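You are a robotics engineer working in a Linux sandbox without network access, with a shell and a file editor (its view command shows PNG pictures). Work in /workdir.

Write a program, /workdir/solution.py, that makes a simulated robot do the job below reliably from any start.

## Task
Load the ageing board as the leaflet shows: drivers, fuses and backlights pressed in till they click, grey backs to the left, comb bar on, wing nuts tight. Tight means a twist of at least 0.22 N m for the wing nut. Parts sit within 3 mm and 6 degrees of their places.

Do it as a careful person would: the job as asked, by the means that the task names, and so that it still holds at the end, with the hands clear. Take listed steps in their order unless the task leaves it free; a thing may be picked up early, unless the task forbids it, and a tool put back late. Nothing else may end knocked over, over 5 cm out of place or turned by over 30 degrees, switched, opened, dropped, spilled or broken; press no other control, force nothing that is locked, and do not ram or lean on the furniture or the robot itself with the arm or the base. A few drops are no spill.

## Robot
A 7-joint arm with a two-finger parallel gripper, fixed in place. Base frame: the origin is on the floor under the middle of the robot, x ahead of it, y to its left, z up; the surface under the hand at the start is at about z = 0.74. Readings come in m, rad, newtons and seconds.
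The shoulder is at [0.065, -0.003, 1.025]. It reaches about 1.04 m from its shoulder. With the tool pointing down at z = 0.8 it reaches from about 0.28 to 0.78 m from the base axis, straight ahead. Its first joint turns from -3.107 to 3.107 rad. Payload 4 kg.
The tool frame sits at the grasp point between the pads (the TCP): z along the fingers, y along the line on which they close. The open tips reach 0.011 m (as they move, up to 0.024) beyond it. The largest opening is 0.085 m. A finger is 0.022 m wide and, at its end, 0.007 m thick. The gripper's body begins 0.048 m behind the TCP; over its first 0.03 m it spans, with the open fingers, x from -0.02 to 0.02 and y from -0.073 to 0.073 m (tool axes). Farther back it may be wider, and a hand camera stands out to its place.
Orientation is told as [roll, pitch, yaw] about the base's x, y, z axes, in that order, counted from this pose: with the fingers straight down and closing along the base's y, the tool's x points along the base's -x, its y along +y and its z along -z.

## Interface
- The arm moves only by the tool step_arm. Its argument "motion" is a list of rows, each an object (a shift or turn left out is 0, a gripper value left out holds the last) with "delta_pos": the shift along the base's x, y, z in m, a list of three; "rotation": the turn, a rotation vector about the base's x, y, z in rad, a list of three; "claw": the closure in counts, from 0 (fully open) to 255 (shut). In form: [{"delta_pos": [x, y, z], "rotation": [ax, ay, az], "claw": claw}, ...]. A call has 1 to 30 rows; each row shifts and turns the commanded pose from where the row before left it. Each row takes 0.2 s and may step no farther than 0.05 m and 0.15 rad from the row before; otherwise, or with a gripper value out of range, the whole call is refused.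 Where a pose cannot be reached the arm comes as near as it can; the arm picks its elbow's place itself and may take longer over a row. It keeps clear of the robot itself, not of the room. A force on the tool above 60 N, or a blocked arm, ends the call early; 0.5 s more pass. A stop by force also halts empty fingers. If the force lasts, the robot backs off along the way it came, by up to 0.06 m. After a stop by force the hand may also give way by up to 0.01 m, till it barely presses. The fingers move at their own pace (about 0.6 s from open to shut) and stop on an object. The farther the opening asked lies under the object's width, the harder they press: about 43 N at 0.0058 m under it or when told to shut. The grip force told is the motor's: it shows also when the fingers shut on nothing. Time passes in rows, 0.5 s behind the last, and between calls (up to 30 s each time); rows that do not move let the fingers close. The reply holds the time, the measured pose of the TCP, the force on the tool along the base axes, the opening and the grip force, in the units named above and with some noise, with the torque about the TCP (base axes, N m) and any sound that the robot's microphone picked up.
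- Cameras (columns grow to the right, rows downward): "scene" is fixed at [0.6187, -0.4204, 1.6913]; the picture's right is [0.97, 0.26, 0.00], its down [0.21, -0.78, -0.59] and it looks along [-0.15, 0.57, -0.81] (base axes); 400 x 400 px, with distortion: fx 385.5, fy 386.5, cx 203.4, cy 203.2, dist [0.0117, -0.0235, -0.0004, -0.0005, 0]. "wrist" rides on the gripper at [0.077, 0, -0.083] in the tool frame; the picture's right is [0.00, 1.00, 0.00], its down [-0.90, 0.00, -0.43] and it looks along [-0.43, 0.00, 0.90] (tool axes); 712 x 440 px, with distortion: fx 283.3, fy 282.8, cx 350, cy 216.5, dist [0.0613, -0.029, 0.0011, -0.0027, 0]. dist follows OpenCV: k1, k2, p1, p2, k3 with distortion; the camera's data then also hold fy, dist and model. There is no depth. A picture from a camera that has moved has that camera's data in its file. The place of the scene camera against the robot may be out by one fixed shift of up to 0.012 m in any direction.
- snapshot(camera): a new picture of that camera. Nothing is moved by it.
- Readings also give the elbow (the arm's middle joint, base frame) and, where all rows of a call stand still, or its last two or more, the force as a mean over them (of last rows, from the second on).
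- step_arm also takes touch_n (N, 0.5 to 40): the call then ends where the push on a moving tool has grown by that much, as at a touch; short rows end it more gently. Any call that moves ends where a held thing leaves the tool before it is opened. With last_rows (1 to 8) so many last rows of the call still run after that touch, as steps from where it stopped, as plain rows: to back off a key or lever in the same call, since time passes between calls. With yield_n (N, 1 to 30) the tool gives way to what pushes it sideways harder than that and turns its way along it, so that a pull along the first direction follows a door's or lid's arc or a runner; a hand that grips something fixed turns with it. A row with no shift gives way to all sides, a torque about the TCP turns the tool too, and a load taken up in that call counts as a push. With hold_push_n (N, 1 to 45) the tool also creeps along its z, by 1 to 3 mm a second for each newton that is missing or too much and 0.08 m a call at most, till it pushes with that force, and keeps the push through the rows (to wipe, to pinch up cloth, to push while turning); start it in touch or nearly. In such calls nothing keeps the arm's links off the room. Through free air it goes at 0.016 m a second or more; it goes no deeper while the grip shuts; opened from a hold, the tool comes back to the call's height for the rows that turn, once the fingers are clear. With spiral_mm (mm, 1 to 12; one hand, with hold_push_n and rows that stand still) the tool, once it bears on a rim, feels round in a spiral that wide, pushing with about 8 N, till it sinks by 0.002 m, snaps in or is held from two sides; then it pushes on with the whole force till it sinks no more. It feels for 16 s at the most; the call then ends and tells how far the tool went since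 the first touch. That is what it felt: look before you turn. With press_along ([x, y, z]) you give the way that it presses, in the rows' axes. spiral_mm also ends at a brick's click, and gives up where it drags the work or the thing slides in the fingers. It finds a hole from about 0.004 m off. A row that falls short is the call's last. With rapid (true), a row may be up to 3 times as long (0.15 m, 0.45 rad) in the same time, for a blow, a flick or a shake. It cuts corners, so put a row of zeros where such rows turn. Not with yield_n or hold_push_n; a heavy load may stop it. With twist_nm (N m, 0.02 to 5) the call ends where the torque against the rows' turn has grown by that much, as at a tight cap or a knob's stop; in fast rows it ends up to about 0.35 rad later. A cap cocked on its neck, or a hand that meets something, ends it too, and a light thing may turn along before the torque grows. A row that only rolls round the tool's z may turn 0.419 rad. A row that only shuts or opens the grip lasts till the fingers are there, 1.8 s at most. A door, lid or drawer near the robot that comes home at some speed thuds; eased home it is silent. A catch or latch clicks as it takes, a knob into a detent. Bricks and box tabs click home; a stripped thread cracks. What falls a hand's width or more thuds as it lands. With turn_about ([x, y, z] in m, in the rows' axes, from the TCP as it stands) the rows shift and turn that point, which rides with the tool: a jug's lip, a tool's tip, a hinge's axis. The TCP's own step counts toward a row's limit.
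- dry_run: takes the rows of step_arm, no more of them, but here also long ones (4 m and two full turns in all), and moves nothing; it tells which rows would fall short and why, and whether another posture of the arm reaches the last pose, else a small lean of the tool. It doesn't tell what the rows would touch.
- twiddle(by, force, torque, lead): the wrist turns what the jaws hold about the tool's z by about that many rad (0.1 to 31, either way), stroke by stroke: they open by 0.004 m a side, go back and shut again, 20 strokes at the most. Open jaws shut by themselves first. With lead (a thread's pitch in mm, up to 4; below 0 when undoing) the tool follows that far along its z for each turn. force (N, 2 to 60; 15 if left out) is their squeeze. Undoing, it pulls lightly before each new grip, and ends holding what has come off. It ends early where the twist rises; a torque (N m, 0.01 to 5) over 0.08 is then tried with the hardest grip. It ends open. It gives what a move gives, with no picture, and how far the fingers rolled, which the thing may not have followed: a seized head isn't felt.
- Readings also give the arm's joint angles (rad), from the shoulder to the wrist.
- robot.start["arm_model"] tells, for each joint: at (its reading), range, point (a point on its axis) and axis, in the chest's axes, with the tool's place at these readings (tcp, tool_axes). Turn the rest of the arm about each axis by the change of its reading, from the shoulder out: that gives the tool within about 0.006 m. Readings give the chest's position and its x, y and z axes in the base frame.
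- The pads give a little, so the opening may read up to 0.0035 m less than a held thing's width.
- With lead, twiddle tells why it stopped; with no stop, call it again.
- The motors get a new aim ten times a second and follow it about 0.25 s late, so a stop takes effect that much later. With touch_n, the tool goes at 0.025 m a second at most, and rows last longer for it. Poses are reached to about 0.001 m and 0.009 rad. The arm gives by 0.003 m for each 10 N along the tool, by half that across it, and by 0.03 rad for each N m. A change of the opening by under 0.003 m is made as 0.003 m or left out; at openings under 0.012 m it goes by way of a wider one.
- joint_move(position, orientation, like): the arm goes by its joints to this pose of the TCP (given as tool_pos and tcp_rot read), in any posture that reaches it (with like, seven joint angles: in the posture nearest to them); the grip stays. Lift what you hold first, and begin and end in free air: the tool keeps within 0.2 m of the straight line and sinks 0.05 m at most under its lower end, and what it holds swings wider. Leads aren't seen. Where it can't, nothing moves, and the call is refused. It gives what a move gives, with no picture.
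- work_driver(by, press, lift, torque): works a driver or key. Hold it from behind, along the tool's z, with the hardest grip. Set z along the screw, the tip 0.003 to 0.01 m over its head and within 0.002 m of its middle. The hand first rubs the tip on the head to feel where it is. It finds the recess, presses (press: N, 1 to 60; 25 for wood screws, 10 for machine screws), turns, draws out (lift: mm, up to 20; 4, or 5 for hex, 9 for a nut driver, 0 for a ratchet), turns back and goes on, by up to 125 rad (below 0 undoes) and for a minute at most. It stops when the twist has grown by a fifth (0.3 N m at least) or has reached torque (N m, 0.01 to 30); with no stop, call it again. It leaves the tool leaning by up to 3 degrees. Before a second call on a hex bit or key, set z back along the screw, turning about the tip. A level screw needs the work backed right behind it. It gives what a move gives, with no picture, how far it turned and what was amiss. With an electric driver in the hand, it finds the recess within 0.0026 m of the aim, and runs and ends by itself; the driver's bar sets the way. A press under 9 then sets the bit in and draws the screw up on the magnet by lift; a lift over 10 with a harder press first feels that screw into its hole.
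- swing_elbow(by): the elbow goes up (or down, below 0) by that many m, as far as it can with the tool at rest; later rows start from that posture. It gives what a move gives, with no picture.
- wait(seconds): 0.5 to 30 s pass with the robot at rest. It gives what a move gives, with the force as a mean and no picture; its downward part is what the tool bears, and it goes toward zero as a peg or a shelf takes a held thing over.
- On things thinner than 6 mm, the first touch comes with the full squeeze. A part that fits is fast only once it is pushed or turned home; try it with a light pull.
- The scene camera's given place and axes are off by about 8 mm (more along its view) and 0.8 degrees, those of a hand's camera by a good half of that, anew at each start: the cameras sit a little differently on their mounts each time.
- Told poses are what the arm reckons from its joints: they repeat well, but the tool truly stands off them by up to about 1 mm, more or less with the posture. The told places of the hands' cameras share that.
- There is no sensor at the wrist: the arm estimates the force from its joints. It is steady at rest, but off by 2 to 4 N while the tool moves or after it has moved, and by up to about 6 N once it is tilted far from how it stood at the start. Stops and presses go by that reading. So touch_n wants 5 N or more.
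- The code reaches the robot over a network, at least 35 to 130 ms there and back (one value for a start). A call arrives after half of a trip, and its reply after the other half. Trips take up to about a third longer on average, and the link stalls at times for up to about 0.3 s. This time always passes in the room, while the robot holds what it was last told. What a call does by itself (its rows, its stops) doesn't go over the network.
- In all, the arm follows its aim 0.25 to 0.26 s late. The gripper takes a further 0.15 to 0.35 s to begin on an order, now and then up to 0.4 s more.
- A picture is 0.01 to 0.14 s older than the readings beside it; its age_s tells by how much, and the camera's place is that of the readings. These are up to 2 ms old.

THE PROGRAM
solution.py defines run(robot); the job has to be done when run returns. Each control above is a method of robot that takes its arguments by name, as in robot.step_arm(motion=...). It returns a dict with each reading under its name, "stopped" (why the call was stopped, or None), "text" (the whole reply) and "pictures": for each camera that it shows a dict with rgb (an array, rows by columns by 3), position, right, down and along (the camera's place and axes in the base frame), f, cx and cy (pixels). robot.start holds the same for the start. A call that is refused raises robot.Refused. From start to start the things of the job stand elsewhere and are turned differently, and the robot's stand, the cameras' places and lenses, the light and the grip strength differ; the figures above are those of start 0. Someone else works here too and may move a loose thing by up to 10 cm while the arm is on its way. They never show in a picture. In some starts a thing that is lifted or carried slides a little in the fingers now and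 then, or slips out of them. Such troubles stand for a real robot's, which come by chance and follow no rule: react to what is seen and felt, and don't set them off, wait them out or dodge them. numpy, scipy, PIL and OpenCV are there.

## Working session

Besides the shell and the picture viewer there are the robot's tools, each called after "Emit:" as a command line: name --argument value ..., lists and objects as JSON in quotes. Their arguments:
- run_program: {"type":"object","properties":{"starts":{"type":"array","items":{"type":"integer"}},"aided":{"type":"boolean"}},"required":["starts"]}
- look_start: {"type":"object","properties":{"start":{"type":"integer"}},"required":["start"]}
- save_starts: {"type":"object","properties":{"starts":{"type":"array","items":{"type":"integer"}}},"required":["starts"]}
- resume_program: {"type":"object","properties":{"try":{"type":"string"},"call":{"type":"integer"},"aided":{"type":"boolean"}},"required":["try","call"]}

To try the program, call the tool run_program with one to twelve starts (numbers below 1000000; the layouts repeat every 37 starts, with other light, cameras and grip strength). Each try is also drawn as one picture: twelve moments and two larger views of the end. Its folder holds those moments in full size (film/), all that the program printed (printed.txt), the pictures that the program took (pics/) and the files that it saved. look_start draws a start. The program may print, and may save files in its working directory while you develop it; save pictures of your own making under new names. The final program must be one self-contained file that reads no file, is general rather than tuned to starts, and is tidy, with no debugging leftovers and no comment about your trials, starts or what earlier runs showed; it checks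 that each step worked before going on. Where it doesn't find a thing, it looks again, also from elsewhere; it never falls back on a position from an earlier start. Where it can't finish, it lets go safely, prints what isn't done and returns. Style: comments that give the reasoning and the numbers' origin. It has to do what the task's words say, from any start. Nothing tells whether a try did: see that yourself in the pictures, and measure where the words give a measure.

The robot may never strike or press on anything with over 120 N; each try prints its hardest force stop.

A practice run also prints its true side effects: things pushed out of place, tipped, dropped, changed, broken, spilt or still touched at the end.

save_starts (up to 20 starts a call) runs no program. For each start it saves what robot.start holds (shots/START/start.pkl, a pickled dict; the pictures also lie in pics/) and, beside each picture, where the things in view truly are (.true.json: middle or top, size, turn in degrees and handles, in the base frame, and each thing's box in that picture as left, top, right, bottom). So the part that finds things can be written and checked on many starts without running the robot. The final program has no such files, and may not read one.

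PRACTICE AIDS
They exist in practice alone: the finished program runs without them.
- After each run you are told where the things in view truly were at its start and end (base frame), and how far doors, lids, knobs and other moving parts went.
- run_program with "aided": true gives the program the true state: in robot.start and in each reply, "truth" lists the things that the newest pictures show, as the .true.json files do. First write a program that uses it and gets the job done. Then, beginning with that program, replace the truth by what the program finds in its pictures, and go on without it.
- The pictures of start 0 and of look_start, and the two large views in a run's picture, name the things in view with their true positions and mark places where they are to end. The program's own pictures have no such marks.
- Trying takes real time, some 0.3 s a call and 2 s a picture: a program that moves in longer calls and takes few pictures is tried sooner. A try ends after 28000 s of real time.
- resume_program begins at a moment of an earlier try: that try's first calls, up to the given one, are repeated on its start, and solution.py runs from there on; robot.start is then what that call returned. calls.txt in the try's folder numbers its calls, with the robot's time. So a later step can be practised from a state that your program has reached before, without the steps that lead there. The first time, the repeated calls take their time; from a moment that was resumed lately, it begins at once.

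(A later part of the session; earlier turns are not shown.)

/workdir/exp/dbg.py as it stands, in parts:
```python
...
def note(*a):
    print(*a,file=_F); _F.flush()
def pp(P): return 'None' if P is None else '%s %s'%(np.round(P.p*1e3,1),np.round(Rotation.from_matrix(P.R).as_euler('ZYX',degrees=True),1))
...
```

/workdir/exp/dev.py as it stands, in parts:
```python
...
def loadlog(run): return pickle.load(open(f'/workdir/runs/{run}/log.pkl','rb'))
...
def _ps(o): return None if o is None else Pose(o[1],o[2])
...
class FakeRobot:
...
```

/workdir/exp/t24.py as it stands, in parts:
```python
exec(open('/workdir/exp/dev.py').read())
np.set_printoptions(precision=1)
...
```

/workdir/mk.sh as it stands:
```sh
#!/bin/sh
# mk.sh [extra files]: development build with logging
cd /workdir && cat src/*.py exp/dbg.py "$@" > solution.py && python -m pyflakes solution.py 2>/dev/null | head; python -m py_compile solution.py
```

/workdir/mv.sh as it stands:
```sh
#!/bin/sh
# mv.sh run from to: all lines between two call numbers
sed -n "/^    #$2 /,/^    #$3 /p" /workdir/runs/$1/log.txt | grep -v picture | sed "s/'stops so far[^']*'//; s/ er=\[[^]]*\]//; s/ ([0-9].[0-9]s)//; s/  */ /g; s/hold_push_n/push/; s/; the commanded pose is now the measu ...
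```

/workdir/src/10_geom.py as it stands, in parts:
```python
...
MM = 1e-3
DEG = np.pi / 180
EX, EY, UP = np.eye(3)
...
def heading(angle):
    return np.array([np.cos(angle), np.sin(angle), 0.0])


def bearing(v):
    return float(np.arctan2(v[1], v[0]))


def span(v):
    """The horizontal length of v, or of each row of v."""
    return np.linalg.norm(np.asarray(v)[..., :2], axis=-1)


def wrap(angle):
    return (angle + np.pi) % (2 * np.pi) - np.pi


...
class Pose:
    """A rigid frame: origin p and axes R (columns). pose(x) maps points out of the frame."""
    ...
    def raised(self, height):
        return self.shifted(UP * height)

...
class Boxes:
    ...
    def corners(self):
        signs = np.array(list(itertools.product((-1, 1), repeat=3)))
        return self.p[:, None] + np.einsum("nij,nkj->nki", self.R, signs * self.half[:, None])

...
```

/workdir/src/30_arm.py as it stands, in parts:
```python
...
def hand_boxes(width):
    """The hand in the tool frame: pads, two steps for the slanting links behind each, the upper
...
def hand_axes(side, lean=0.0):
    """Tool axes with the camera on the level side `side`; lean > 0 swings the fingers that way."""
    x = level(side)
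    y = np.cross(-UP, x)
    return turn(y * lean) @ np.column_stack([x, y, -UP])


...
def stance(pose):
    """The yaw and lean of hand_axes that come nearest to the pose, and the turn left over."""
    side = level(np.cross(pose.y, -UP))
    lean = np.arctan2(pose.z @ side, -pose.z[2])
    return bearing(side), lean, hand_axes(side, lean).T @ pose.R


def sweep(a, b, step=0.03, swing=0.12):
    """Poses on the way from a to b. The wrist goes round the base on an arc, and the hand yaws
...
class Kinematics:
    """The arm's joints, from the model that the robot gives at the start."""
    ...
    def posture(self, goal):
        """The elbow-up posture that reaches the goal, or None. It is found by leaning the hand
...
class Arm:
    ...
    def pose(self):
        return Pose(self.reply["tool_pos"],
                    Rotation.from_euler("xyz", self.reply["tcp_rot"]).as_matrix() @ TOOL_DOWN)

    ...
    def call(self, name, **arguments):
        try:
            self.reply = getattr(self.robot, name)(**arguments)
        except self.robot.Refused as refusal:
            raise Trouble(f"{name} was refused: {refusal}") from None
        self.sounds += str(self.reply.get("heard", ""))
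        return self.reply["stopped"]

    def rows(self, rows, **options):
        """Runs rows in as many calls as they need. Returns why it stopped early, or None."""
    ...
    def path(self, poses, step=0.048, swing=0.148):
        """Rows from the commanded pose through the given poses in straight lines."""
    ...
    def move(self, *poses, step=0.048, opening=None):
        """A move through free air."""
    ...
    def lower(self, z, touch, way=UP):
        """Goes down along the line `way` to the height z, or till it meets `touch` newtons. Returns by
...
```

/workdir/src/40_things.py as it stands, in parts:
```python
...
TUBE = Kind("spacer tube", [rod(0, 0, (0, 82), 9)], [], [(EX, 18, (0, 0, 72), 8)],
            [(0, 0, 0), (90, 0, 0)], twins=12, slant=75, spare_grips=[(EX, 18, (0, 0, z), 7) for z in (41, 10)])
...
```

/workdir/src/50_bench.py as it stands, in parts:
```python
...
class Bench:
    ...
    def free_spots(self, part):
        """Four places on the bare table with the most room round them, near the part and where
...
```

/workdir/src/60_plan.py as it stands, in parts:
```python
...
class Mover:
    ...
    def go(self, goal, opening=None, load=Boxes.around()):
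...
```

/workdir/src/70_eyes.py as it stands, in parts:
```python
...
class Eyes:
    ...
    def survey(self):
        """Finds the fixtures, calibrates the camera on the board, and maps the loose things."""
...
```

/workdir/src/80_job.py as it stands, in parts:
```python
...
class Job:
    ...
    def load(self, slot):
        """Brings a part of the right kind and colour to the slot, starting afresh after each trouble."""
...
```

```bash
cd /workdir && cat exp/cases.py exp/res.py exp/sub.py; ls exp runs | tr '\n' ' '; python - <<'E'
import pickle
s=pickle.load(open('shots/0/start.pkl','rb'))
print(s['arm_model']); print(s['text'][:1500])
E
grep -h -o "\['[^]]*\]" runs/023_start*/log.txt | sed 's/[0-9.-]\+/N/g' | sort | uniq -c | sort -rn | head -40 | cut -c1-330
```

```text
import re
def cases(runs,what):
    out=[]
    for run in runs:
        col=None
        for l in open(f'/workdir/runs/{run}/log.txt'):
            if l.startswith('=='): col='purple' if 'fuse' in l else 'blue' if 'comb' in l else next((c for c in COLOURS if c in l),'white'); kind=next(k for k in KINDS.values() if k.name in l); done=False
            if l.startswith('  seat') and 'True' in l: done=True
            m=re.match(r'  %s #(\d+)'%what,l)
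            if m and not done: out.append((run,int(m[1]),kind,col))
    return out
def tdiff(v,kind,pose):
    W={'driver':'driver','fuse':'fuse','backlight':'backlight','spacer tube':'tube','comb bar':'comb','wing nut':'nut'}
    ts=[t for t in (v.truth or []) if W[kind.name] in t['name']]
    if not ts: return None,None
    t=min(ts,key=lambda t:np.linalg.norm(np.array(t['centre'])-pose(kind.middle)))
    d=(np.array(t['centre'])-pose(kind.middle))*1e3
    return (d,t) if np.linalg.norm(d)<25 else (None,None)
def crop(v,p,r=45,s=4):
    c=(v.pixels(np.asarray(p))).astype(int); im=cv2.copyMakeBorder(bgr(v),r,r,r,r,0); c=np.clip(c,0,[711,439])
    return cv2.resize(im[c[1]:c[1]+2*r,c[0]:c[0]+2*r],None,fx=s,fy=s,interpolation=cv2.INTER_CUBIC)
def runs_of(*nums): return sorted(d.split('/')[-1] for n in nums for d in glob.glob('/workdir/runs/%03d_start*'%n))
# resume support: RES=(run, picture number of the state)
def _ps(o): return None if o is None else Pose(o[1],o[2])
def restore(robot,run,n):
    e=[e for e in pickle.load(open(f'/workdir/runs/{run}/log.pkl','rb')) if e['n']<=n][-1]
    st=pickle.load(open('/workdir/shots/%d/start.pkl'%(int(run.split('start')[1])%37),'rb'))
    K=Kinematics(st); Kinematics.__init__=lambda s,x:s.__dict__.update(K.__dict__)
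    j=Job(robot); b=j.bench
    b.board,b.plate,b.rack,b.leaflet=map(_ps,e['fix']); b.table=e['table']; b.rim=e['rim']; b.zone_colours=e['zones']
    b.specks,b.speck_colours=e['specks'][0].astype(float),e['specks'][1].astype(int)
    KINDS={k.name:k for k in (DRIVER,FUSE,CARD,TUBE,BAR,NUT)}
    for name,col,pose,f in e['parts']:
        p=Part(KINDS[name],col,_ps(pose)); p.fitted=f; p.measured=f or p.kind in (DRIVER,BAR,NUT); b.parts.append(p)
    j.eyes.mount=_ps(e['mount']); j.eyes.gain=e['gain']; j.undone=[]
    if e['held']: j.held=_ps(e['held'][1])
    return j
def sub(f,a,b):
    f='/workdir/'+f; s=open(f).read(); assert s.count(a)==1,(f,a,s.count(a)); open(f,'w').write(s.replace(a,b))
def between(f,a,z,b):
    f='/workdir/'+f; s=open(f).read(); assert s.count(a)==1,(f,a,s.count(a)); i=s.index(a); k=s.index(z,i) if z else len(s); open(f,'w').write(s[:i]+b+s[k:])
exp: ba.py cases.py dbg.py dev.py dims.py dims2.py e2.py e3.py e4.py e5.py e6.py leaf.py lib0.py nutfit.py rect.py res.py sub.py t1.py t10.py t11.py t12.py t13.py t14.py t15.py t16.py t17.py t18.py t19.py t2.py t20.py t21.py t22.py t23.py t24.py t3.py t4.py t5.py t6.py t7.py t8.py t9.py x1.py x2.py x3.py x4.py  runs: 002_start6 004_start6 005_start6 006_start6 007_start6 008_start6 009_start6 010_start0 010_start2 010_start5 010_start7 011_start0 012_start0 013_start2 014_start1 014_start22 014_start3 014_start4 014_start5 014_start7 014_start9 015_start2 016_start2 017_start2 018_start2 019_start2 020_start3 021_start3 022_start0 022_start1 022_start2 022_start22 022_start5 022_start6 023_start0 023_start2 023_start22 023_start3 023_start5 023_start6 023_start7 023_start8 {'at': [1.07076, 0.07208, -0.01449, 1.52943, 0.00052, 1.53955, 2.05757], 'range': [[-3.05433, 3.05433], [-2.19911, 2.19911], [-3.05433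, 3.05433], [0.03491, 2.53073], [-3.05433, 3.05433], [-2.04204, 2.04204], [-3.05433, 3.05433]], 'point': [[0.06, 0.0, -0.1284], [0.0647, -0.0026, 0.0], [0.0776, 0.0077, 0.2098], [0.0792, 0.024, 0.4197], [0.1708, 0.2112, 0.4133], [0.2201, 0.3049, 0.41], [0.2199, 0.3051, 0.2425]], 'axis': [[0.0, 0.0, 1.0], [-0.8775, 0.4795, 0.0], [-0.0346, -0.0633, -0.9974], [-0.8844, 0.4667, 0.001], [-0.4665, -0.884, 0.0308], [-0.8844, 0.4667, 0.0006], [0.0003, -0.0007, 1.0]], 'slides': [False, False, False, False, False, False, False], 'tcp': [0.2198, 0.3052, 0.1005], 'tool_axes': [[-1.0, -0.0012, 0.0003], [-0.0012, 1.0, 0.0007], [-0.0003, 0.0007, -1.0]]}
time_s: 0.0
tool_pos: [0.2199, 0.3052, 1.1254]
tcp_rot: [0.0, 0.0, 0.002]
contact_force: [0.0, 0.0, 0.0]
wrist_torque: [0.0, 0.0, 0.0]
width: 0.0853
grasp_force: 0.1
joint angles: [1.07, 0.072, -0.014, 1.529, 0.0, 1.539, 2.058]
elbow: [0.079, 0.0238, 1.4439]
chest position: [-0.0001, -0.0001, 1.0249]
chest axes: [[1.0, 0.0, 0.0], [0.0, 1.0, 0.0], [0.0, 0.0, 1.0]]
    741 ['stops so far: N, the hardest at N N']
    144 ['out of reach, approached as far as the arm can: row N (row N: joint N at its end (N is at the shoulder); short by N m and N rad)']
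    132 ['touch']
    131 ['out of reach, approached as far as the arm can: row N (row N: joint N, N at its end (N is at the shoulder); short by N m and N rad)']
     82 ['heard: snap']
     34 ['out of reach, approached as far as the arm can: row N (row N: joint N at its end (N is at the shoulder); short by N m and N rad)', 'stops so far: N, the hardest at N N']
     17 ['the tool went since the first touch: [N, N, N]
     17 ['stops so far: N, the hardest at N N', 'touch']
     15 ['stopped in row N: the held thing left the tool; the commanded pose is now the measured one']
     10 ['heard: snap', 'stops so far: N, the hardest at N N']
      8 ['w', 'o', 'g', 'o', 'w', 'o', 'g', 'g', 'w']
      6 ['[N N N]
      5 ['heard: thud', 'stopped in row N: the held thing left the tool; the commanded pose is now the measured one']
      4 ['stops so far: N, the hardest at N N', 'stopped in row N: the torque grew by the amount asked; the commanded pose is now the measured one']
      4 ['stopped in row N: the torque grew by the amount asked; the commanded pose is now the measured one']
      4 ['out of reach, approached as far as the arm can: row N (row N: joint N, N at its end (N is at the shoulder); short by N m and N rad)', 'stops so far: N, the hardest at N N']
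      3 ['out of reach, approached as far as the arm can: row N (row N: joint N at its end (N is at the shoulder); short by N m and N rad)', 'the tool went since the first touch: [N, N, N]
      3 ['out of reach, approached as far as the arm can: row N (row N: joint N at its end (N is at the shoulder); short by N m and N rad)', 'stops so far: N, the hardest at N N', 'stopped in row N: the force on the tool passed its limit at N N (the readings are from after the stop); the commanded pose is now the measured one']
      2 ['[N  N N]
      1 ['stops so far: N, the hardest at N N', 'stopped in row N: the force on the tool passed its limit at N N (the readings are from after the stop); the commanded pose is now the measured one']
      1 ['stops so far: N, the hardest at N N', "stopped in row N: the arm was blocked (arm near the robot's body); the commanded pose is now the measured one"]
      1 ['out of reach, approached as far as the arm can: row N, N, N, N, N (row N: joint N at its end (N is at the shoulder); short by N m and N rad)']
      1 ['heard: thud']
```

```bash
cd /workdir && cat exp/x4.py; cat exp/x3.py | head -40; for r in runs/023_start{3,7,8,5}; do echo $r; grep -n "out of reach" $r/log.txt | head -4 | cut -c1-260; done; grep -h "hardest" runs/023_start5/log.txt | head -1 | cut -c1-400; grep -n "passed its limit" runs/023_start*/log.txt | cut -c1-260
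```

```text
def _tighten(self):
    arm=self.arm; out=[]
    note('trigger',arm.reply['wrist_torque'][2])
    for k in range(3):
        if not arm.rows([{'rotation':[0,0,-0.02]}]*10,twist_nm=0.25): return False
        break
    self.eyes.shoot()
    for k in range(40):
        arm.rows([{'rotation':[0,0,-0.03]},arm.STILL,arm.STILL])
        out.append((round(stance(arm.pose)[0],3),arm.reply['wrist_torque'][2],round(arm.width*1e3,1)))
        if arm.reply['wrist_torque'][2]>2: break
    note(' '.join('%.3f:%.2f:%.1f'%o for o in out)); self.eyes.shoot()
    return True
def _run(robot):
    j=restore(robot,'020_start3',210); arm=j.arm
    seat=np.array([.4367,.3520,.857]); height=7.6*MM; tool=arm.pose
    arm.press(6, arm.roll_rows(-150 * DEG - wrap(stance(tool)[0] - bearing(seat)), 0.14)); arm.ease_off()
    for stroke in range(18):
        height = max(height - PITCH / 2, 0)
        start = Pose(seat + UP * (height + 3.5 * MM + tip_reach(16 * MM)), hand_axes(heading(bearing(seat) + 120 * DEG)))
        arm.rows([{"claw": arm.claw(48 * MM)}, arm.STILL] + arm.roll_rows(wrap(stance(start)[0]-stance(arm.aim)[0]-np.pi)+np.pi, 0.4))
        arm.rows(arm.path([start]) + [arm.STILL, {"claw": 255}, arm.STILL])
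        while True:
            left=wrap(stance(start)[0]-np.pi-stance(arm.aim)[0]+1.5)-1.5
            if not arm.roll(left, pace=0.14, twist_nm=0.3): break
            if _tighten(j): return
            if left>-0.3: break
def _work(self):
    arm=self.arm; self.undone=[]
    def cam(r):
        p=r['pictures']['wrist']; return Pose(p['position'],np.column_stack([p['right'],p['down'],p['along']]))
    seat=arm.pose.inv()@cam(arm.robot.start)
    arm.joint_move(Pose([0.5,0,1.1],hand_axes(EX)))
    rng=np.random.default_rng(0)
    def show(tag,p): note('      ',tag,((p.p-arm.aim.p)*1e3).round(1),(turn_between(arm.aim.R,p.R)/DEG).round(2))
    for k in range(8):
        g=Pose([0.5,0,1.1]+rng.uniform(-1,1,3)*(0.1 if k<3 else 0.0),hand_axes(heading(rng.uniform(-1,1)),rng.uniform(-.2,.5))) if k<4 else arm.aim.shifted(rng.uniform(-1,1,3)*[.002,.002,.012])
        arm.rows(arm.path([g])+[arm.STILL]*(3 if k%2 else 0))
        for i in range(2): show('snap',cam(arm.robot.snapshot(camera='wrist'))@seat.inv())
        for i in range(3):
            arm.reply=arm.robot.wait(seconds=0.5); show('wait',arm.pose)
Job.work=_work
Job.finish=lambda s:None
runs/023_start3
215:    #174 11 t=309 p=[394.8 246.7 938.8] e=[-44.4 -23.4  -0.8] er=[ -7.3 -11.8  23.9] F=[ 0.9 -0.3 -0.4] Tz=-0.07 w=14.0 ['out of reach, approached as far as the arm can: row 3 (row 3: joint 6, 7 at its end (1 is at the shoulder); short by 0.004 m and 0.052
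216:    #175 7 t=310 p=[395.9 247.2 932.8] e=[-43.3 -22.9 117.7] er=[ -6.9 -11.2  22.9] F=[ 1.6 -0.4  1.1] Tz=-0.07 w=14.0 ['out of reach, approached as far as the arm can: row 1 (row 1: joint 6, 7 at its end (1 is at the shoulder); short by 0.028 m and 0.105 
220:    #177 7 t=311 p=[398.6 247.  921. ] e=[-41.  -23.4 113.7] er=[ -5.8 -10.1  21.3] F=[ 1.5 -0.2  0.8] Tz=-0.07 w=14.0 ['out of reach, approached as far as the arm can: row 1 (row 1: joint 6, 7 at its end (1 is at the shoulder); short by 0.022 m and 0.087 
288:    #226 20 t=412 p=[ 740.6 -101.4  805.2] e=[161.  -18.6   3. ] er=[ 3.8 -3.  56.6] F=[-1.   1.1  1. ] Tz=0.05 w=24.0 ['out of reach, approached as far as the arm can: row 9 (row 9: joint 7 at its end (1 is at the shoulder); short by 0.005 m and 0.052 rad
runs/023_start7
274:    #210 14 t=393 p=[658.2  14.4 861.7] e=[-46.1  17.4  45.1] er=[-0.3  0.1 10.6] F=[-0.2 -0.6 -2. ] Tz=-0.14 w=14.8 ['out of reach, approached as far as the arm can: row 9 (row 9: joint 7 at its end (1 is at the shoulder); short by 0.008 m and 0.017 rad)'
275:    #211 5 t=394 p=[658.1  14.4 861.7] e=[-46.2  17.4  45.1] er=[-0.2 -0.  10.6] F=[-0.1 -0.5 -2. ] Tz=-0.12 w=14.8 ['out of reach, approached as far as the arm can: row 1 (row 1: joint 7 at its end (1 is at the shoulder); short by 0.033 m and 0.087 rad)']
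278:    #213 6 t=395 p=[658.   14.2 860.7] e=[-41.9  22.5  44.3] er=[-3.6  2.9 10.6] F=[ 0.  -1.1 -1.2] Tz=-0.17 w=14.8 ['out of reach, approached as far as the arm can: row 1 (row 1: joint 7 at its end (1 is at the shoulder); short by 0.02 m and 0.07 rad)']
279:    #214 5 t=396 p=[658.9  14.9 859.7] e=[-41.   23.2  43.3] er=[-3.6  2.9 10.6] F=[ 0.3 -0.3 -1.3] Tz=-0.09 w=14.8 ['out of reach, approached as far as the arm can: row 1 (row 1: joint 7 at its end (1 is at the shoulder); short by 0.031 m and 0.105 rad)']
runs/023_start8
778:    #576 19{'hold_push_n': 6} t=1068 p=[394.4 455.3 880.2] e=[ -7.8  -3.4 -13.8] er=[  0.3   3.5 118.9] F=[ 1.7  0.7 -0.1] Tz=0.22 w=37.4 ['out of reach, approached as far as the arm can: row 5 (row 5: joint 7 at its end (1 is at the shoulder); short by 0.
785:    #582 15{'twist_nm': 0.3} t=1082 p=[402.7 457.8 885.5] e=[ 1.3 -0.3 -0.2] er=[-0.1  0.1 24.6] F=[2.3 0.  0.1] Tz=0.04 w=16.0 ['out of reach, approached as far as the arm can: row 13 (row 13: joint 7 at its end (1 is at the shoulder); short by 0.0 m and 
790:    #587 26{'twist_nm': 0.3} t=1099 p=[402.5 457.8 885.4] e=[ 1.2 -0.5 -0.5] er=[ 0.1 -0.4 24.7] F=[ 3.7 -3.1 -0.6] Tz=-0.02 w=16.0 ['out of reach, approached as far as the arm can: row 24 (row 24: joint 7 at its end (1 is at the shoulder); short by 0.0 m 
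795:    #592 26{'twist_nm': 0.3} t=1116 p=[403.3 458.1 885. ] e=[ 2.7 -0.5 -0.8] er=[-0.1 -0.1 24.5] F=[ 4.1 -1.9  0.3] Tz=0.07 w=16.0 ['out of reach, approached as far as the arm can: row 24 (row 24: joint 7 at its end (1 is at the shoulder); short by 0.0 m a
runs/023_start5
    #355 8 t=660 p=[534.4 184.3 795.5] e=[ 4.9  3.9 17.1] er=[ 0.3 -0.6  0. ] F=[-0.1  0.6  1.5] Tz=0.09 w=0.0 ['stops so far: 1, the hardest at 95 N', 'stopped in row 5: the force on the tool passed its limit at 95 N (the readings are from after the stop); the commanded pose is now the measured one']
runs/023_start3/log.txt:1406:    #1127 16 t=1744 p=[ 311.8  656.8 1005.4] e=[206.1 107.9 189.1] er=[ 10.  -26.3   2. ] F=[-0.8 -1.1 -0.8] Tz=0.12 w=85.3 ["out of reach, approached as far as the arm can: row 5 (row 5: the arm would meet the robot's body; short 
runs/023_start3/log.txt:1407:  !! Mover.go: Trouble('a move was stopped: stopped in row 6: the force on the tool passed its limit at 60 N (the readings are from after the stop); the commanded pose is now the measured one')
runs/023_start3/log.txt:1787:    #1420 12 t=2112 p=[617.6 135.1 863.2] e=[-128.7  180.4   46. ] er=[ 4.6  4.7 20.4] F=[-0.2 -2.5  0. ] Tz=-0.17 w=14.9 ['out of reach, approached as far as the arm can: row 6 (row 6: joint 7 at its end (1 is at the shoulder); sh
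runs/023_start3/log.txt:1788:  !! Mover.go: Trouble('a move was stopped: stopped in row 6: the force on the tool passed its limit at 60 N (the readings are from after the stop); the commanded pose is now the measured one')
runs/023_start3/log.txt:1789:  !! Job.pick: Trouble('a move was stopped: stopped in row 6: the force on the tool passed its limit at 60 N (the readings are from after the stop); the commanded pose is now the measured one')
runs/023_start5/log.txt:458:    #355 8 t=660 p=[534.4 184.3 795.5] e=[ 4.9  3.9 17.1] er=[ 0.3 -0.6  0. ] F=[-0.1  0.6  1.5] Tz=0.09 w=0.0 ['stops so far: 1, the hardest at 95 N', 'stopped in row 5: the force on the tool passed its limit at 95 N (the readings 
runs/023_start8/log.txt:778:    #576 19{'hold_push_n': 6} t=1068 p=[394.4 455.3 880.2] e=[ -7.8  -3.4 -13.8] er=[  0.3   3.5 118.9] F=[ 1.7  0.7 -0.1] Tz=0.22 w=37.4 ['out of reach, approached as far as the arm can: row 5 (row 5: joint 7 at its end (1 is at th
runs/023_start8/log.txt:899:    #682 22{'hold_push_n': 6} t=1344 p=[591.8 260.2 881. ] e=[ -8.4  -0.8 -14.6] er=[  2.6   1.7 120.9] F=[-0.2 -2.7  0.5] Tz=-0.03 w=37.4 ['out of reach, approached as far as the arm can: row 7 (row 7: joint 7 at its end (1 is at t
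```

```bash
cd /workdir && cat > exp/t25.py <<'E'
exec(open('/workdir/exp/dev.py').read())
import sys
for run in sys.argv[1:]:
    L=loadlog(run); K=Kinematics(FakeRobot(int(run.split('start')[1])%37).start)
    print(run)
    last=None
    for e in L:
        q=np.array(e['q']); t=_ps(e['tool']); p=K.posture(t)
        if abs(q[2])>0.45 and (last is None or abs(q[2]-last)>0.25):
            print(e['n'],q.round(2),'plan',None if p is None else p.round(2),'yaw %.0f lean %.0f r %.2f z %.2f'%(wrap(stance(t)[0]-bearing(t.p))/DEG,stance(t)[1]/DEG,span(t.p),t.p[2])); last=q[2]
        elif abs(q[2])<=0.45: last=None
E
python exp/t25.py 023_start8 023_start3 | cut -c1-170 | head -60
```

```text
023_start8
5 [ 0.8   0.11 -0.62  1.76  0.13  1.03 -0.27] plan [ 1.33  0.08 -0.02  1.78  0.05  1.03 -0.18] yaw -0 lean 15 r 0.43 z 1.06
29 [ 0.38  0.81 -0.76  1.33  0.72  1.29  1.12] plan [0.81 0.68 0.07 1.35 0.14 1.11 1.53] yaw 99 lean -10 r 0.60 z 0.91
31 [-0.13  1.35 -1.06  0.72  0.29  1.67  1.89] plan [ 0.11  1.18 -0.07  0.73 -0.55  1.72  2.26] yaw 112 lean 45 r 0.63 z 0.86
50 [-0.25  0.82 -0.74  1.66  0.4   0.53  0.51] plan [ 0.1   0.69 -0.13  1.67 -0.49  0.55  1.24] yaw 41 lean 25 r 0.64 z 0.85
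111 [ 1.4   1.   -0.93  1.35  0.88  1.12 -0.83] plan [ 1.85  0.8   0.01  1.38  0.02  0.88 -0.25] yaw -8 lean 5 r 0.57 z 0.83
125 [-0.    1.12 -0.87  1.48  0.09  0.94 -1.4 ] plan [ 0.39  0.91 -0.09  1.51 -0.68  1.1  -0.81] yaw -88 lean -41 r 0.55 z 0.82
153 [ 0.85  1.18 -1.13  1.25  0.96  1.07  0.31] plan [ 1.26  0.89 -0.11  1.27 -0.16  0.83  1.01] yaw 52 lean 15 r 0.65 z 0.82
161 [ 1.21  1.12 -0.88  1.16  0.93  1.08 -0.62] plan [ 1.58  0.94  0.01  1.19  0.02  0.86 -0.1 ] yaw 0 lean 9 r 0.66 z 0.80
175 [ 1.23  1.16 -0.59  2.1   2.9   1.25 -2.58] plan [ 1.72  1.03  0.1   2.11 -0.17 -1.12 -0.1 ] yaw -1 lean 65 r 0.64 z 0.80
204 [ 1.3   1.11 -0.65  0.96  0.64  1.19 -0.42] plan [ 1.54  1.02  0.01  0.99 -0.    1.09 -0.09] yaw -0 lean 3 r 0.66 z 0.80
218 [ 1.25  1.13 -0.5   2.1   2.92  1.23 -2.66] plan [ 1.69  1.03  0.1   2.12 -0.15 -1.13 -0.09] yaw 0 lean 65 r 0.64 z 0.80
304 [ 0.65  0.84 -0.99  1.58  0.76  1.14  0.55] plan [ 1.19  0.61 -0.01  1.6   0.01  0.93  1.16] yaw 73 lean -0 r 0.52 z 0.87
325 [ 0.96  0.9  -0.63  1.16  0.51  1.23 -0.78] plan [ 1.24  0.82 -0.    1.18 -0.    1.15 -0.46] yaw -21 lean -0 r 0.61 z 0.88
474 [ 0.09  1.   -0.88  1.13  0.63  1.31  1.48] plan [ 0.44  0.83 -0.04  1.16 -0.07  1.19  1.92] yaw 109 lean 6 r 0.64 z 0.87
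488 [ 0.06  1.01 -0.53  0.91  0.4   1.15  0.32] plan [ 0.24  0.95 -0.03  0.92 -0.07  1.11  0.55] yaw 29 lean 10 r 0.75 z 0.87
547 [ 0.2   1.1   0.7   2.22  0.55 -1.36 -0.58] plan [-0.38  0.96 -0.1   2.2   0.42 -1.02  0.09] yaw 14 lean 60 r 0.65 z 0.80
553 [ 0.85  1.12  0.98  1.36  2.46 -1.61 -2.6 ] plan [ 0.38  0.93 -0.01  1.34 -0.01  1.39 -0.03] yaw 0 lean -30 r 0.48 z 0.80
653 [ 1.21  1.27  1.27  1.68  2.6  -1.04 -1.44] plan [0.61 0.87 0.09 1.65 0.63 1.07 0.66] yaw 86 lean -40 r 0.51 z 0.80
023_start3
7 [ 1.07  0.38 -0.51  1.44  0.27  1.11 -0.32] plan [ 1.41  0.34 -0.    1.46  0.03  1.09 -0.13] yaw 0 lean 15 r 0.54 z 1.05
25 [ 1.54  0.93  0.66  1.52  0.27  1.05 -2.  ] plan [ 1.22  0.85  0.08  1.51  0.71  1.22 -2.34] yaw -84 lean 45 r 0.54 z 0.86
31 [ 0.24  0.68 -0.57  1.48  0.59  1.11  1.39] plan [0.61 0.61 0.08 1.5  0.15 0.99 1.73] yaw 111 lean -10 r 0.58 z 0.90
146 [-1.12  1.56 -1.25  1.2   0.34  1.25  1.74] plan [-0.69  1.18 -0.09  1.23 -0.8   1.44  2.49] yaw 91 lean 60 r 0.59 z 0.80
155 [ 1.45  1.06 -0.86  1.51  1.36  1.32  0.85] plan [1.97 0.86 0.11 1.53 0.64 0.79 1.23] yaw 119 lean -30 r 0.57 z 0.80
176 [ 1.09  1.09  1.55  1.54  2.09 -2.05 -3.06] plan [ 0.34  0.61 -0.07  1.52 -0.31  1.38 -0.67] yaw -54 lean -28 r 0.47 z 0.93
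200 [ 1.36  0.82  1.24  2.24  1.76 -0.96 -1.3 ] plan [ 0.39  0.5  -0.21  2.21 -0.15  0.21  0.66] yaw 29 lean 15 r 0.45 z 0.81
228 [ 0.46  1.43  1.61  1.26  1.6  -1.35 -3.06] plan [-0.04  0.93  0.11  1.23  0.07  0.69 -0.7 ] yaw -34 lean 18 r 0.75 z 0.81
282 [ 1.89  1.24  2.41  2.12  2.08 -1.98 -1.79] plan [ 1.01 -0.01 -0.04  2.1   0.05  0.79 -0.18] yaw 1 lean 15 r 0.38 z 0.99
286 [ 1.62  1.12  1.91  1.51  1.82 -1.72 -2.34] plan [ 0.9   0.44  0.    1.48  0.02  0.96 -0.1 ] yaw 0 lean 15 r 0.59 z 1.00
290 [ 1.4   0.99  2.17  2.05  2.12 -1.64 -1.96] plan [ 0.35  0.03 -0.02  2.02  0.02  0.83 -0.06] yaw 0 lean 15 r 0.43 z 1.00
292 [ 0.84  1.    1.87  1.69  1.96 -1.61 -2.17] plan [-0.01  0.32 -0.    1.66 -0.    0.9   0.01] yaw 0 lean 15 r 0.56 z 1.00
296 [ 0.42  1.16  1.61  0.81  1.65 -1.48 -2.69] plan [ 0.03  0.87  0.01  0.78 -0.01  1.06  0.01] yaw 0 lean 25 r 0.82 z 0.99
408 [ 0.05  1.28  0.99  2.3   0.92 -1.89 -0.45] plan [-0.72  0.97 -0.09  2.27  0.98 -1.03  0.14] yaw 31 lean 60 r 0.57 z 0.80
435 [ 0.48  1.48  1.76  1.53  1.66 -1.78 -3.06] plan [-0.17  0.8  -0.    1.5  -0.01  0.85 -0.81] yaw -48 lean -1 r 0.59 z 0.80
464 [ 1.89  1.27  2.47  2.1   2.1  -2.05 -1.77] plan [ 1.06 -0.02 -0.04  2.08  0.06  0.83 -0.21] yaw 0 lean 15 r 0.38 z 1.00
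468 [ 1.64  1.09  1.87  1.51  1.86 -1.68 -2.34] plan [ 0.91  0.44  0.    1.48  0.03  0.96 -0.09] yaw 1 lean 15 r 0.59 z 1.00
472 [ 1.43  0.96  2.14  2.04  2.13 -1.6  -1.98] plan [ 0.35  0.03 -0.02  2.02  0.02  0.83 -0.06] yaw 0 lean 15 r 0.43 z 1.00
474 [ 0.85  0.98  1.85  1.69  1.99 -1.59 -2.18] plan [-0.01  0.32 -0.    1.66 -0.    0.91  0.01] yaw 0 lean 15 r 0.56 z 1.00
478 [ 0.42  1.15  1.58  0.81  1.69 -1.47 -2.7 ] plan [ 0.03  0.87  0.01  0.78 -0.01  1.06  0.  ] yaw 0 lean 25 r 0.83 z 0.99
489 [ 0.36  1.49  1.83  2.06  1.78 -2.05 -3.06] plan [-0.54  0.58 -0.12  2.03 -0.35  0.66 -0.92] yaw -84 lean -17 r 0.43 z 0.81
505 [ 1.89  1.26  2.47  2.1   2.1  -2.05 -1.77] plan [ 1.05 -0.02 -0.04  2.08  0.06  0.83 -0.2 ] yaw 0 lean 15 r 0.38 z 1.00
509 [ 1.63  1.09  1.86  1.5   1.86 -1.68 -2.35] plan [ 0.9   0.44  0.    1.48  0.02  0.97 -0.09] yaw 0 lean 15 r 0.59 z 1.00
513 [ 1.43  0.95  2.14  2.04  2.14 -1.6  -1.99] plan [ 0.35  0.03 -0.02  2.02  0.02  0.83 -0.07] yaw -0 lean 15 r 0.43 z 1.00
515 [ 0.85  0.98  1.84  1.69  1.99 -1.58 -2.18] plan [-0.01  0.32 -0.    1.66 -0.    0.9   0.01] yaw 0 lean 15 r 0.56 z 1.00
519 [ 0.42  1.15  1.58  0.81  1.68 -1.46 -2.7 ] plan [ 0.03  0.87  0.01  0.78 -0.01  1.06 -0.  ] yaw -0 lean 25 r 0.83 z 0.99
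530 [ 0.36  1.49  1.83  2.05  1.79 -2.05 -3.06] plan [-0.54  0.59 -0.12  2.02 -0.33  0.67 -0.93] yaw -83 lean -16 r 0.43 z 0.81
546 [ 1.89  1.27  2.47  2.1   2.1  -2.05 -1.77] plan [ 1.06 -0.02 -0.04  2.09  0.06  0.83 -0.21] yaw 0 lean 15 r 0.38 z 1.00
550 [ 1.64  1.09  1.87  1.51  1.86 -1.69 -2.35] plan [ 0.9   0.44  0.    1.48  0.02  0.96 -0.1 ] yaw -0 lean 15 r 0.59 z 1.00
554 [ 1.42  0.96  2.15  2.05  2.13 -1.61 -1.98] plan [ 0.35  0.03 -0.02  2.02  0.02  0.83 -0.07] yaw -0 lean 15 r 0.43 z 1.00
556 [ 0.85  0.98  1.85  1.69  1.98 -1.58 -2.18] plan [-0.    0.32 -0.    1.67  0.    0.9   0.  ] yaw 0 lean 15 r 0.56 z 1.00
560 [ 0.42  1.15  1.58  0.81  1.69 -1.47 -2.7 ] plan [ 0.03  0.87  0.01  0.78 -0.01  1.06  0.  ] yaw -0 lean 25 r 0.83 z 0.99
571 [ 0.36  1.5   1.84  2.05  1.8  -2.05 -3.06] plan [-0.53  0.59 -0.11  2.02 -0.32  0.68 -0.95] yaw -83 lean -16 r 0.43 z 0.81
587 [ 1.89  1.27  2.48  2.1   2.1  -2.05 -1.77] plan [ 1.06 -0.02 -0.04  2.08  0.07  0.83 -0.22] yaw -0 lean 15 r 0.38 z 1.00
591 [ 1.64  1.09  1.87  1.51  1.85 -1.69 -2.34] plan [ 0.9   0.43  0.    1.48  0.02  0.96 -0.1 ] yaw 0 lean 15 r 0.59 z 1.00
595 [ 1.43  0.96  2.15  2.05  2.13 -1.6  -1.99] plan [ 0.35  0.03 -0.02  2.02  0.02  0.83 -0.07] yaw -0 lean 15 r 0.43 z 1.00
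597 [ 0.85  0.98  1.85  1.69  1.98 -1.58 -2.18] plan [-0.01  0.32 -0.    1.66 -0.    0.9   0.01] yaw -0 lean 15 r 0.56 z 1.00
601 [ 0.42  1.15  1.58  0.81  1.69 -1.46 -2.7 ] plan [ 0.03  0.87  0.01  0.78 -0.01  1.06  0.  ] yaw -0 lean 25 r 0.83 z 0.99
612 [ 0.36  1.49  1.83  2.05  1.79 -2.05 -3.06] plan [-0.54  0.58 -0.12  2.03 -0.33  0.66 -0.93] yaw -83 lean -16 r 0.43 z 0.81
628 [ 1.89  1.27  2.47  2.1   2.1  -2.05 -1.77] plan [ 1.06 -0.03 -0.04  2.08  0.06  0.83 -0.21] yaw 0 lean 15 r 0.38 z 1.00Exception ignored on flushing sys.stdout:
BrokenPipeError: [Errno 32] Broken pipe
```

```bash
cd /workdir && ./mv.sh 023_start5 345 358 260; cat > exp/x5.py <<'E'
def _work(self):
    arm,b=self.arm,self.bench; self.undone=[]
    self.eyes.survey()
    def q(tag): note(tag,np.array(arm.reply['joint angles']),'elbow',arm.reply['elbow'],'plan',arm.kinematics.posture(arm.pose), pp(arm.pose))
    for p,yaw,lean in (([0.45,0.4,1.05],0,0),([0.55,-0.35,0.95],-80,30),([0.5,0.3,0.95],100,-20),([0.6,-0.2,0.95],0,10)):
        g=Pose(p,hand_axes(heading(bearing(p)+yaw*DEG),lean*DEG)); self.mover.go(g); q('went')
        arm.call('swing_elbow',by=0.3); note(arm.reply['text'][-300:]); q('swung')
        arm.move(g); q('again')
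    r=arm.robot.dry_run(motion=arm.path(sweep(arm.aim,Pose([0.7,0.3,0.9],hand_axes(EX,65*DEG))))[:30]); note(repr({k:v for k,v in r.items() if k!='pictures'})[:1500])
    r=arm.robot.dry_run(motion=[{'delta_pos':[0.5,0,0]}]); note(repr({k:v for k,v in r.items() if k!='pictures'})[:1500])
    part=[p for p in b.parts if p.kind is TUBE][0]; spot=b.free_spots(part)[0]
    note('spot',spot,'table',b.table)
    for w,lean in ((0,0),(10,0),(20,0),(40,0),(48,0),(60,0),(85,0),(20,30),(40,30),(20,-30),(40,-30),(40,55),(0,0)):
        w=w*MM; R=hand_axes(heading(bearing(spot)+np.pi/2),lean*DEG)
        low=(hand_boxes(w)[:8].corners().reshape(-1,3)@R[2]).min()
        tool=Pose(spot-UP*low,R)
        self.mover.go(tool.raised(0.02),w+1e-6); arm.move(tool.raised(0.006))
        above=arm.lower(tool.p[2]-6*MM,6)-6*MM; arm.rows([arm.STILL]*4)
        note('TOUCH w %.1f lean %d above %.2f then %.2f F %s'%(arm.width*1e3,lean,above*1e3,(arm.pose.p[2]-tool.p[2])*1e3,arm.force))
        arm.move(tool.raised(0.02))
Job.work=_work
E
./mk.sh exp/x5.py
```

```text
 #345 5{'push': 36, 'spiral_mm': 4} t=642 p=[515.3 183.1 796.4] e=[-7.6 -4.5 11.9] F=[-0.45 0.83 9.01] w=4.3 ['the tool went since the first touch: [-0.008, -0.004, -0.0011]']
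 seat fuse of the orange zone True d=[ -7.6 -4.5 -11.9]
 #346 3 t=644 p=[514.8 182.9 796.5] e=[-0.5 -0.2 1. ] F=[1.7 0.46 1.3 ] w=4.3 
 #347 2 t=645 p=[514.6 183.3 796.4] e=[-0.7 0.2 0.9] F=[0.44 0.5 2.87] w=14.9 
 #348 6 t=647 p=[514.6 182.3 831.1] e=[-0.7 -0.8 0.6] F=[0.71 1.65 0.73] w=14.9 
 #349 4 t=648 p=[514.1 182.5 850.3] e=[-1.1 -0.5 0.6] F=[ 1.05 0.94 -0.87] w=14.9 
 #350 17 t=652 p=[529.1 180. 850.3] e=[-0.5 -0.6 0.6] F=[1.34 0.63 0.47] w=0.0 
 #351 4 t=653 p=[529.1 179.9 828.9] e=[-0.5 -0.7 0.4] F=[ 1.49 1.05 -0.1 ] w=0.0 
 #352 6{'touch_n': 8} t=655 p=[529.1 180.4 806.5] e=[-0.4 -0. 0. ] F=[1.6 0.5 2.5] w=0.0 
 #353 5{'push': 38} t=657 p=[534.5 184.8 803.3] e=[ 5. 4.4 -3.2] F=[ 1.27 1.26 23.89] w=0.0 
 #354 5{'push': 45} t=658 p=[534.7 184.9 802.9] e=[ 5.2 4.5 10.6] F=[ 0.45 0.92 43.26] w=0.0 
 #355 8 t=660 p=[534.4 184.3 795.5] e=[ 4.9 3.9 17.1] F=[-0.1 0.6 1.5] w=0.0 [, 'stopped in row 5: the force on the tool passed its limit at 95 N (the readings are from after the stop)']
 #356 6 t=662 p=[533.3 184.4 829.9] e=[-1.1 0.1 -0.6] F=[2.03 1.18 0.1 ] w=0.0 
 push_home False
 !! Job.secure: Trouble('the fuse of the orange zone does not click')
 #357 6 t=663 p=[533.8 184.6 865.5] e=[-0.3 0.2 0.1] F=[ 1.46 1.04 -0.26] w=0.0 
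 recovered likely [529.5 180.6 764.2] [135. 0. 0.1]
 examine for purple fuse at [530. 181. 774.]
 #358 10 t=666 p=[401.1 222.2 844.2] e=[-0.6 0.4 0.1] F=[1.64 0.21 0.6 ] w=85.3 
```

Emit:
run_program --starts '[8]'

```text
start 8: the program ran to its end; ended at 247 s after 130 calls; force stops 0; side effects: none; picture: runs/024_start8/film.png
truly, at the start (base frame, m): blue comb bar middle [0.359, 0.2, 0.747], turned -45.0 degrees; silver spacer tube middle [0.719, 0.203, 0.785], turned -45.0 degrees; silver spacer tube middle [0.776, 0.146, 0.785], turned -45.0 degrees; white plug-in backlight middle [0.247, 0.559, 0.786], turned -45.0 degrees; white plug-in backlight middle [0.255, 0.657, 0.786], turned -45.0 degrees; white plug-in backlight middle [0.241, 0.459, 0.786], turned -45.0 degrees; green plug-in backlight middle [0.149, 0.551, 0.786], turned -45.0 degrees; green plug-in backlight middle [0.347, 0.565, 0.786], turned -45.0 degrees; green plug-in backlight middle [0.201, 0.605, 0.786], turned -45.0 degrees; orange plug-in backlight middle [0.301, 0.611, 0.786], turned -45.0 degrees; orange plug-in backlight middle [0.294, 0.512, 0.786], turned -45.0 degrees; orange plug-in backlight middle [0.195, 0.505, 0.786], turned -45.0 degrees; green driver block middle [0.773, 0.276, 0.747], turned -67.0 degrees; orange driver block middle [0.586, 0.138, 0.751], turned 166.0 degrees; white driver block middle [0.438, 0.187, 0.747], turned -149.0 degrees; purple fuse middle [0.633, 0.138, 0.757], turned -45.0 degrees
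truly, at the end (base frame, m): blue comb bar middle [0.359, 0.2, 0.747], turned -45.0 degrees; silver spacer tube middle [0.719, 0.203, 0.785], turned -45.0 degrees; silver spacer tube middle [0.776, 0.146, 0.785], turned -45.0 degrees; white plug-in backlight middle [0.247, 0.559, 0.786], turned -45.0 degrees; white plug-in backlight middle [0.241, 0.459, 0.786], turned -45.0 degrees; green plug-in backlight middle [0.149, 0.551, 0.786], turned -45.0 degrees; green plug-in backlight middle [0.347, 0.565, 0.786], turned -45.0 degrees; orange plug-in backlight middle [0.301, 0.611, 0.786], turned -45.0 degrees; orange plug-in backlight middle [0.294, 0.512, 0.786], turned -45.0 degrees; orange plug-in backlight middle [0.195, 0.505, 0.786], turned -45.0 degrees; green driver block middle [0.773, 0.276, 0.747], turned -67.0 degrees; orange driver block middle [0.586, 0.138, 0.751], turned 166.0 degrees; white driver block middle [0.438, 0.187, 0.747], turned -149.0 degrees; wing nut middle [0.504, 0.056, 0.748], turned -176.0 degrees; wing nut middle [0.668, -0.057, 0.748], turned -82.0 degrees
The board is loaded.
```

```bash
cd /workdir && sed -n '/SURVEY/,$p' runs/024_start8/log.txt | grep -v "^    #[0-9]* [0-9]" | cut -c1-900
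```

```text
SURVEY ['[304.4 -12.5 -16.8] [0.  0.1 0.2]', '[-319.7  -19.9  -16.9] [ 0.  -0.   0.2]', '[103.3 204.5 -21.3] [-2.6 -0.   0.2]'] specks 780 cards ['w', 'o', 'g', 'o', 'w', 'o', 'g', 'g', 'w'] (4.3s)
went [ 0.54  0.69 -0.61  0.96  0.38  1.59 -0.3 ] elbow [0.2909, 0.1292, 1.352] plan [ 0.8   0.62  0.    0.97  0.    1.55 -0.07] [ 450.1  400.4 1050. ] [ 41.8   0.  179.6]
    #38 swing_elbow{'by': 0.3} t=80 p=[ 449.9  400.3 1050. ] e=[-0.1  0.2  0. ] er=[-0.1 -0.2  0.1] F=[-0.7 -2.6  0.9] Tz=-0.18 w=0.0 ['out of reach, approached as far as the arm can: row 1']
, -0.05, -0.18]
width: 0.0
grasp_force: 33.5
joint angles: [0.757, 0.623, -0.089, 0.976, 0.058, 1.545, -0.103]
elbow: [0.2418, 0.1642, 1.367]
out of reach, approached as far as the arm can: row 1
chest position: [0.0001, 0.0001, 1.0249]
chest axes: [[1.0, 0.0, 0.0], [0.0, 1.0, 0.0], [0.0, 0.0, 1.0]]
swung [ 0.76  0.62 -0.09  0.98  0.06  1.54 -0.1 ] elbow [0.2418, 0.1642, 1.367] plan [ 0.8   0.62  0.    0.98  0.    1.54 -0.07] [ 449.9  400.3 1050. ] [ 41.8  -0.1 179.7]
again [ 0.76  0.62 -0.09  0.98  0.06  1.54 -0.1 ] elbow [0.2418, 0.1642, 1.367] plan [ 0.8   0.62  0.    0.98  0.    1.54 -0.07] [ 450.1  400.2 1049.8] [ 41.8  -0.1 179.7]
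went [-0.    0.85  0.77  1.18 -0.04  1.19 -1.4 ] elbow [0.3788, -0.008, 1.2999] plan [-0.33  0.76  0.08  1.16  0.5   1.26 -1.75] [ 549.3 -349.8  950.7] [-112.4  -30.  -180. ]
    #42 swing_elbow{'by': 0.3} t=91 p=[ 549.5 -349.8  950.6] e=[-0.4  0.2  0.5] er=[-0.1  0.   0.1] F=[ 1.  -1.1 -2.1] Tz=-0.27 w=0.0 ['out of reach, approached as far as the arm can: row 1']
0.1, 0.37, -0.27]
width: 0.0
grasp_force: 33.3
joint angles: [-0.216, 0.771, 0.298, 1.169, 0.339, 1.22, -1.648]
elbow: [0.347, -0.069, 1.325]
out of reach, approached as far as the arm can: row 1
chest position: [0.0001, 0.0001, 1.0249]
chest axes: [[1.0, 0.0, 0.0], [0.0, 1.0, 0.0], [0.0, 0.0, 1.0]]
swung [-0.22  0.77  0.3   1.17  0.34  1.22 -1.65] elbow [0.347, -0.069, 1.325] plan [-0.33  0.76  0.08  1.16  0.5   1.26 -1.75] [ 549.5 -349.8  950.6] [-112.4  -30.1 -180. ]
again [-0.22  0.77  0.3   1.17  0.34  1.22 -1.65] elbow [0.347, -0.069, 1.325] plan [-0.33  0.77  0.08  1.16  0.5   1.26 -1.75] [ 549.6 -349.9  950.6] [-112.4  -30.1  179.9]
went [ 0.38  0.75 -0.78  1.35  0.84  1.43  1.02] elbow [0.325, 0.0992, 1.3361] plan [0.84 0.62 0.08 1.37 0.32 1.2  1.39] [499.8 300.5 950.4] [ 131.    19.8 -179.9]
    #48 swing_elbow{'by': 0.3} t=108 p=[499.7 300.6 950.5] e=[-0.3  0.5  0.4] er=[ 0.   0.2 -0.1] F=[ 0.1 -2.5 -1.3] Tz=0.06 w=0.0 ['out of reach, approached as far as the arm can: row 1']
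0.19, 0.2, 0.06]
width: 0.0
grasp_force: 33.8
joint angles: [0.586, 0.651, -0.367, 1.356, 0.585, 1.288, 1.192]
elbow: [0.274, 0.1351, 1.3611]
out of reach, approached as far as the arm can: row 1
chest position: [0.0001, 0.0001, 1.0249]
chest axes: [[1.0, 0.0, 0.0], [0.0, 1.0, 0.0], [0.0, 0.0, 1.0]]
swung [ 0.59  0.65 -0.37  1.36  0.58  1.29  1.19] elbow [0.274, 0.1351, 1.3611] plan [0.84 0.62 0.08 1.37 0.32 1.2  1.38] [499.7 300.6 950.5] [ 130.9   19.8 -179.9]
again [ 0.59  0.65 -0.37  1.36  0.58  1.29  1.19] elbow [0.274, 0.1351, 1.3611] plan [0.84 0.62 0.08 1.37 0.32 1.2  1.39] [499.7 300.5 950.3] [ 131.    19.8 -179.9]
went [-0.25  0.58  0.19  1.39 -0.14  1.    0.14] elbow [0.2839, -0.062, 1.376] plan [-0.36  0.58  0.    1.39 -0.01  1.    0.04] [ 599.8 -200.   950.2] [-18.4 -10.2 180. ]
    #51 swing_elbow{'by': 0.3} t=116 p=[ 599.8 -200.   950.2] e=[-0.2  0.   0.2] er=[-0.1 -0.2  0.1] F=[-0.8 -0.2 -0.3] Tz=-0.06 w=0.0 ['out of reach, approached as far as the arm can: row 1']
2, 0.09, -0.06]
width: 0.0
grasp_force: 33.1
joint angles: [-0.248, 0.583, 0.192, 1.391, -0.141, 1.004, 0.145]
elbow: [0.2839, -0.062, 1.376]
out of reach, approached as far as the arm can: row 1
chest position: [0.0001, 0.0001, 1.0249]
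chest axes: [[1.0, 0.0, 0.0], [0.0, 1.0, 0.0], [0.0, 0.0, 1.0]]
swung [-0.25  0.58  0.19  1.39 -0.14  1.    0.14] elbow [0.2839, -0.062, 1.376] plan [-0.36  0.58  0.    1.39 -0.01  1.    0.05] [ 599.8 -200.   950.2] [-18.3 -10.2 180. ]
again [-0.25  0.58  0.19  1.39 -0.14  1.    0.14] elbow [0.2839, -0.062, 1.376] plan [-0.36  0.58  0.    1.38 -0.01  1.    0.05] [ 599.8 -200.   950.2] [-18.3 -10.1 180. ]
{'stopped': None, 'text': 'every row is in reach', 'every row is in reach': ''}
{'stopped': None, 'text': 'would fall short: row 1 (row 1: joint 4 at its end (1 is at the shoulder); short by 0.315 m and 0.0 rad; no clear posture reaches the last pose from here)', 'would fall short': 'row 1 (row 1: joint 4 at its end (1 is at the shoulder); short by 0.315 m and 0.0 rad; no clear posture reaches the last pose from here)'}
spot [0.   0.6  0.74] table 0.7403458458696979
TOUCH w 0.0 lean 0 above 0.23 then 0.23 F [-0.31 -0.91 -0.58]
TOUCH w 10.1 lean 0 above 0.06 then 0.06 F [-0.57 -0.27 -1.5 ]
TOUCH w 19.9 lean 0 above 0.22 then 0.22 F [ 0.64 -1.34 -0.41]
TOUCH w 40.2 lean 0 above 0.29 then 0.29 F [-1.9  -2.06  0.39]
TOUCH w 48.0 lean 0 above 0.08 then 0.08 F [ 0.02 -2.17  1.16]
TOUCH w 60.1 lean 0 above 0.09 then 0.09 F [-1.89 -1.41  1.1 ]
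TOUCH w 84.6 lean 0 above 0.26 then 0.26 F [ 0.44 -1.24  0.81]
TOUCH w 19.9 lean 30 above 0.38 then 0.38 F [ 2.4  -2.36 -1.7 ]
TOUCH w 40.2 lean 30 above 0.42 then 0.52 F [ 0.51  0.19 -0.76]
TOUCH w 19.9 lean -30 above 0.08 then 0.08 F [ 0.41 -2.3  -0.4 ]
TOUCH w 40.2 lean -30 above 0.12 then 0.12 F [-0.65 -1.6   0.52]
TOUCH w 40.2 lean 55 above 0.74 then 0.84 F [ 1.05 -0.85  0.76]
TOUCH w 0.0 lean 0 above -0.17 then -0.17 F [ 1.51 -1.29 -0.68]
END cpu 6
```

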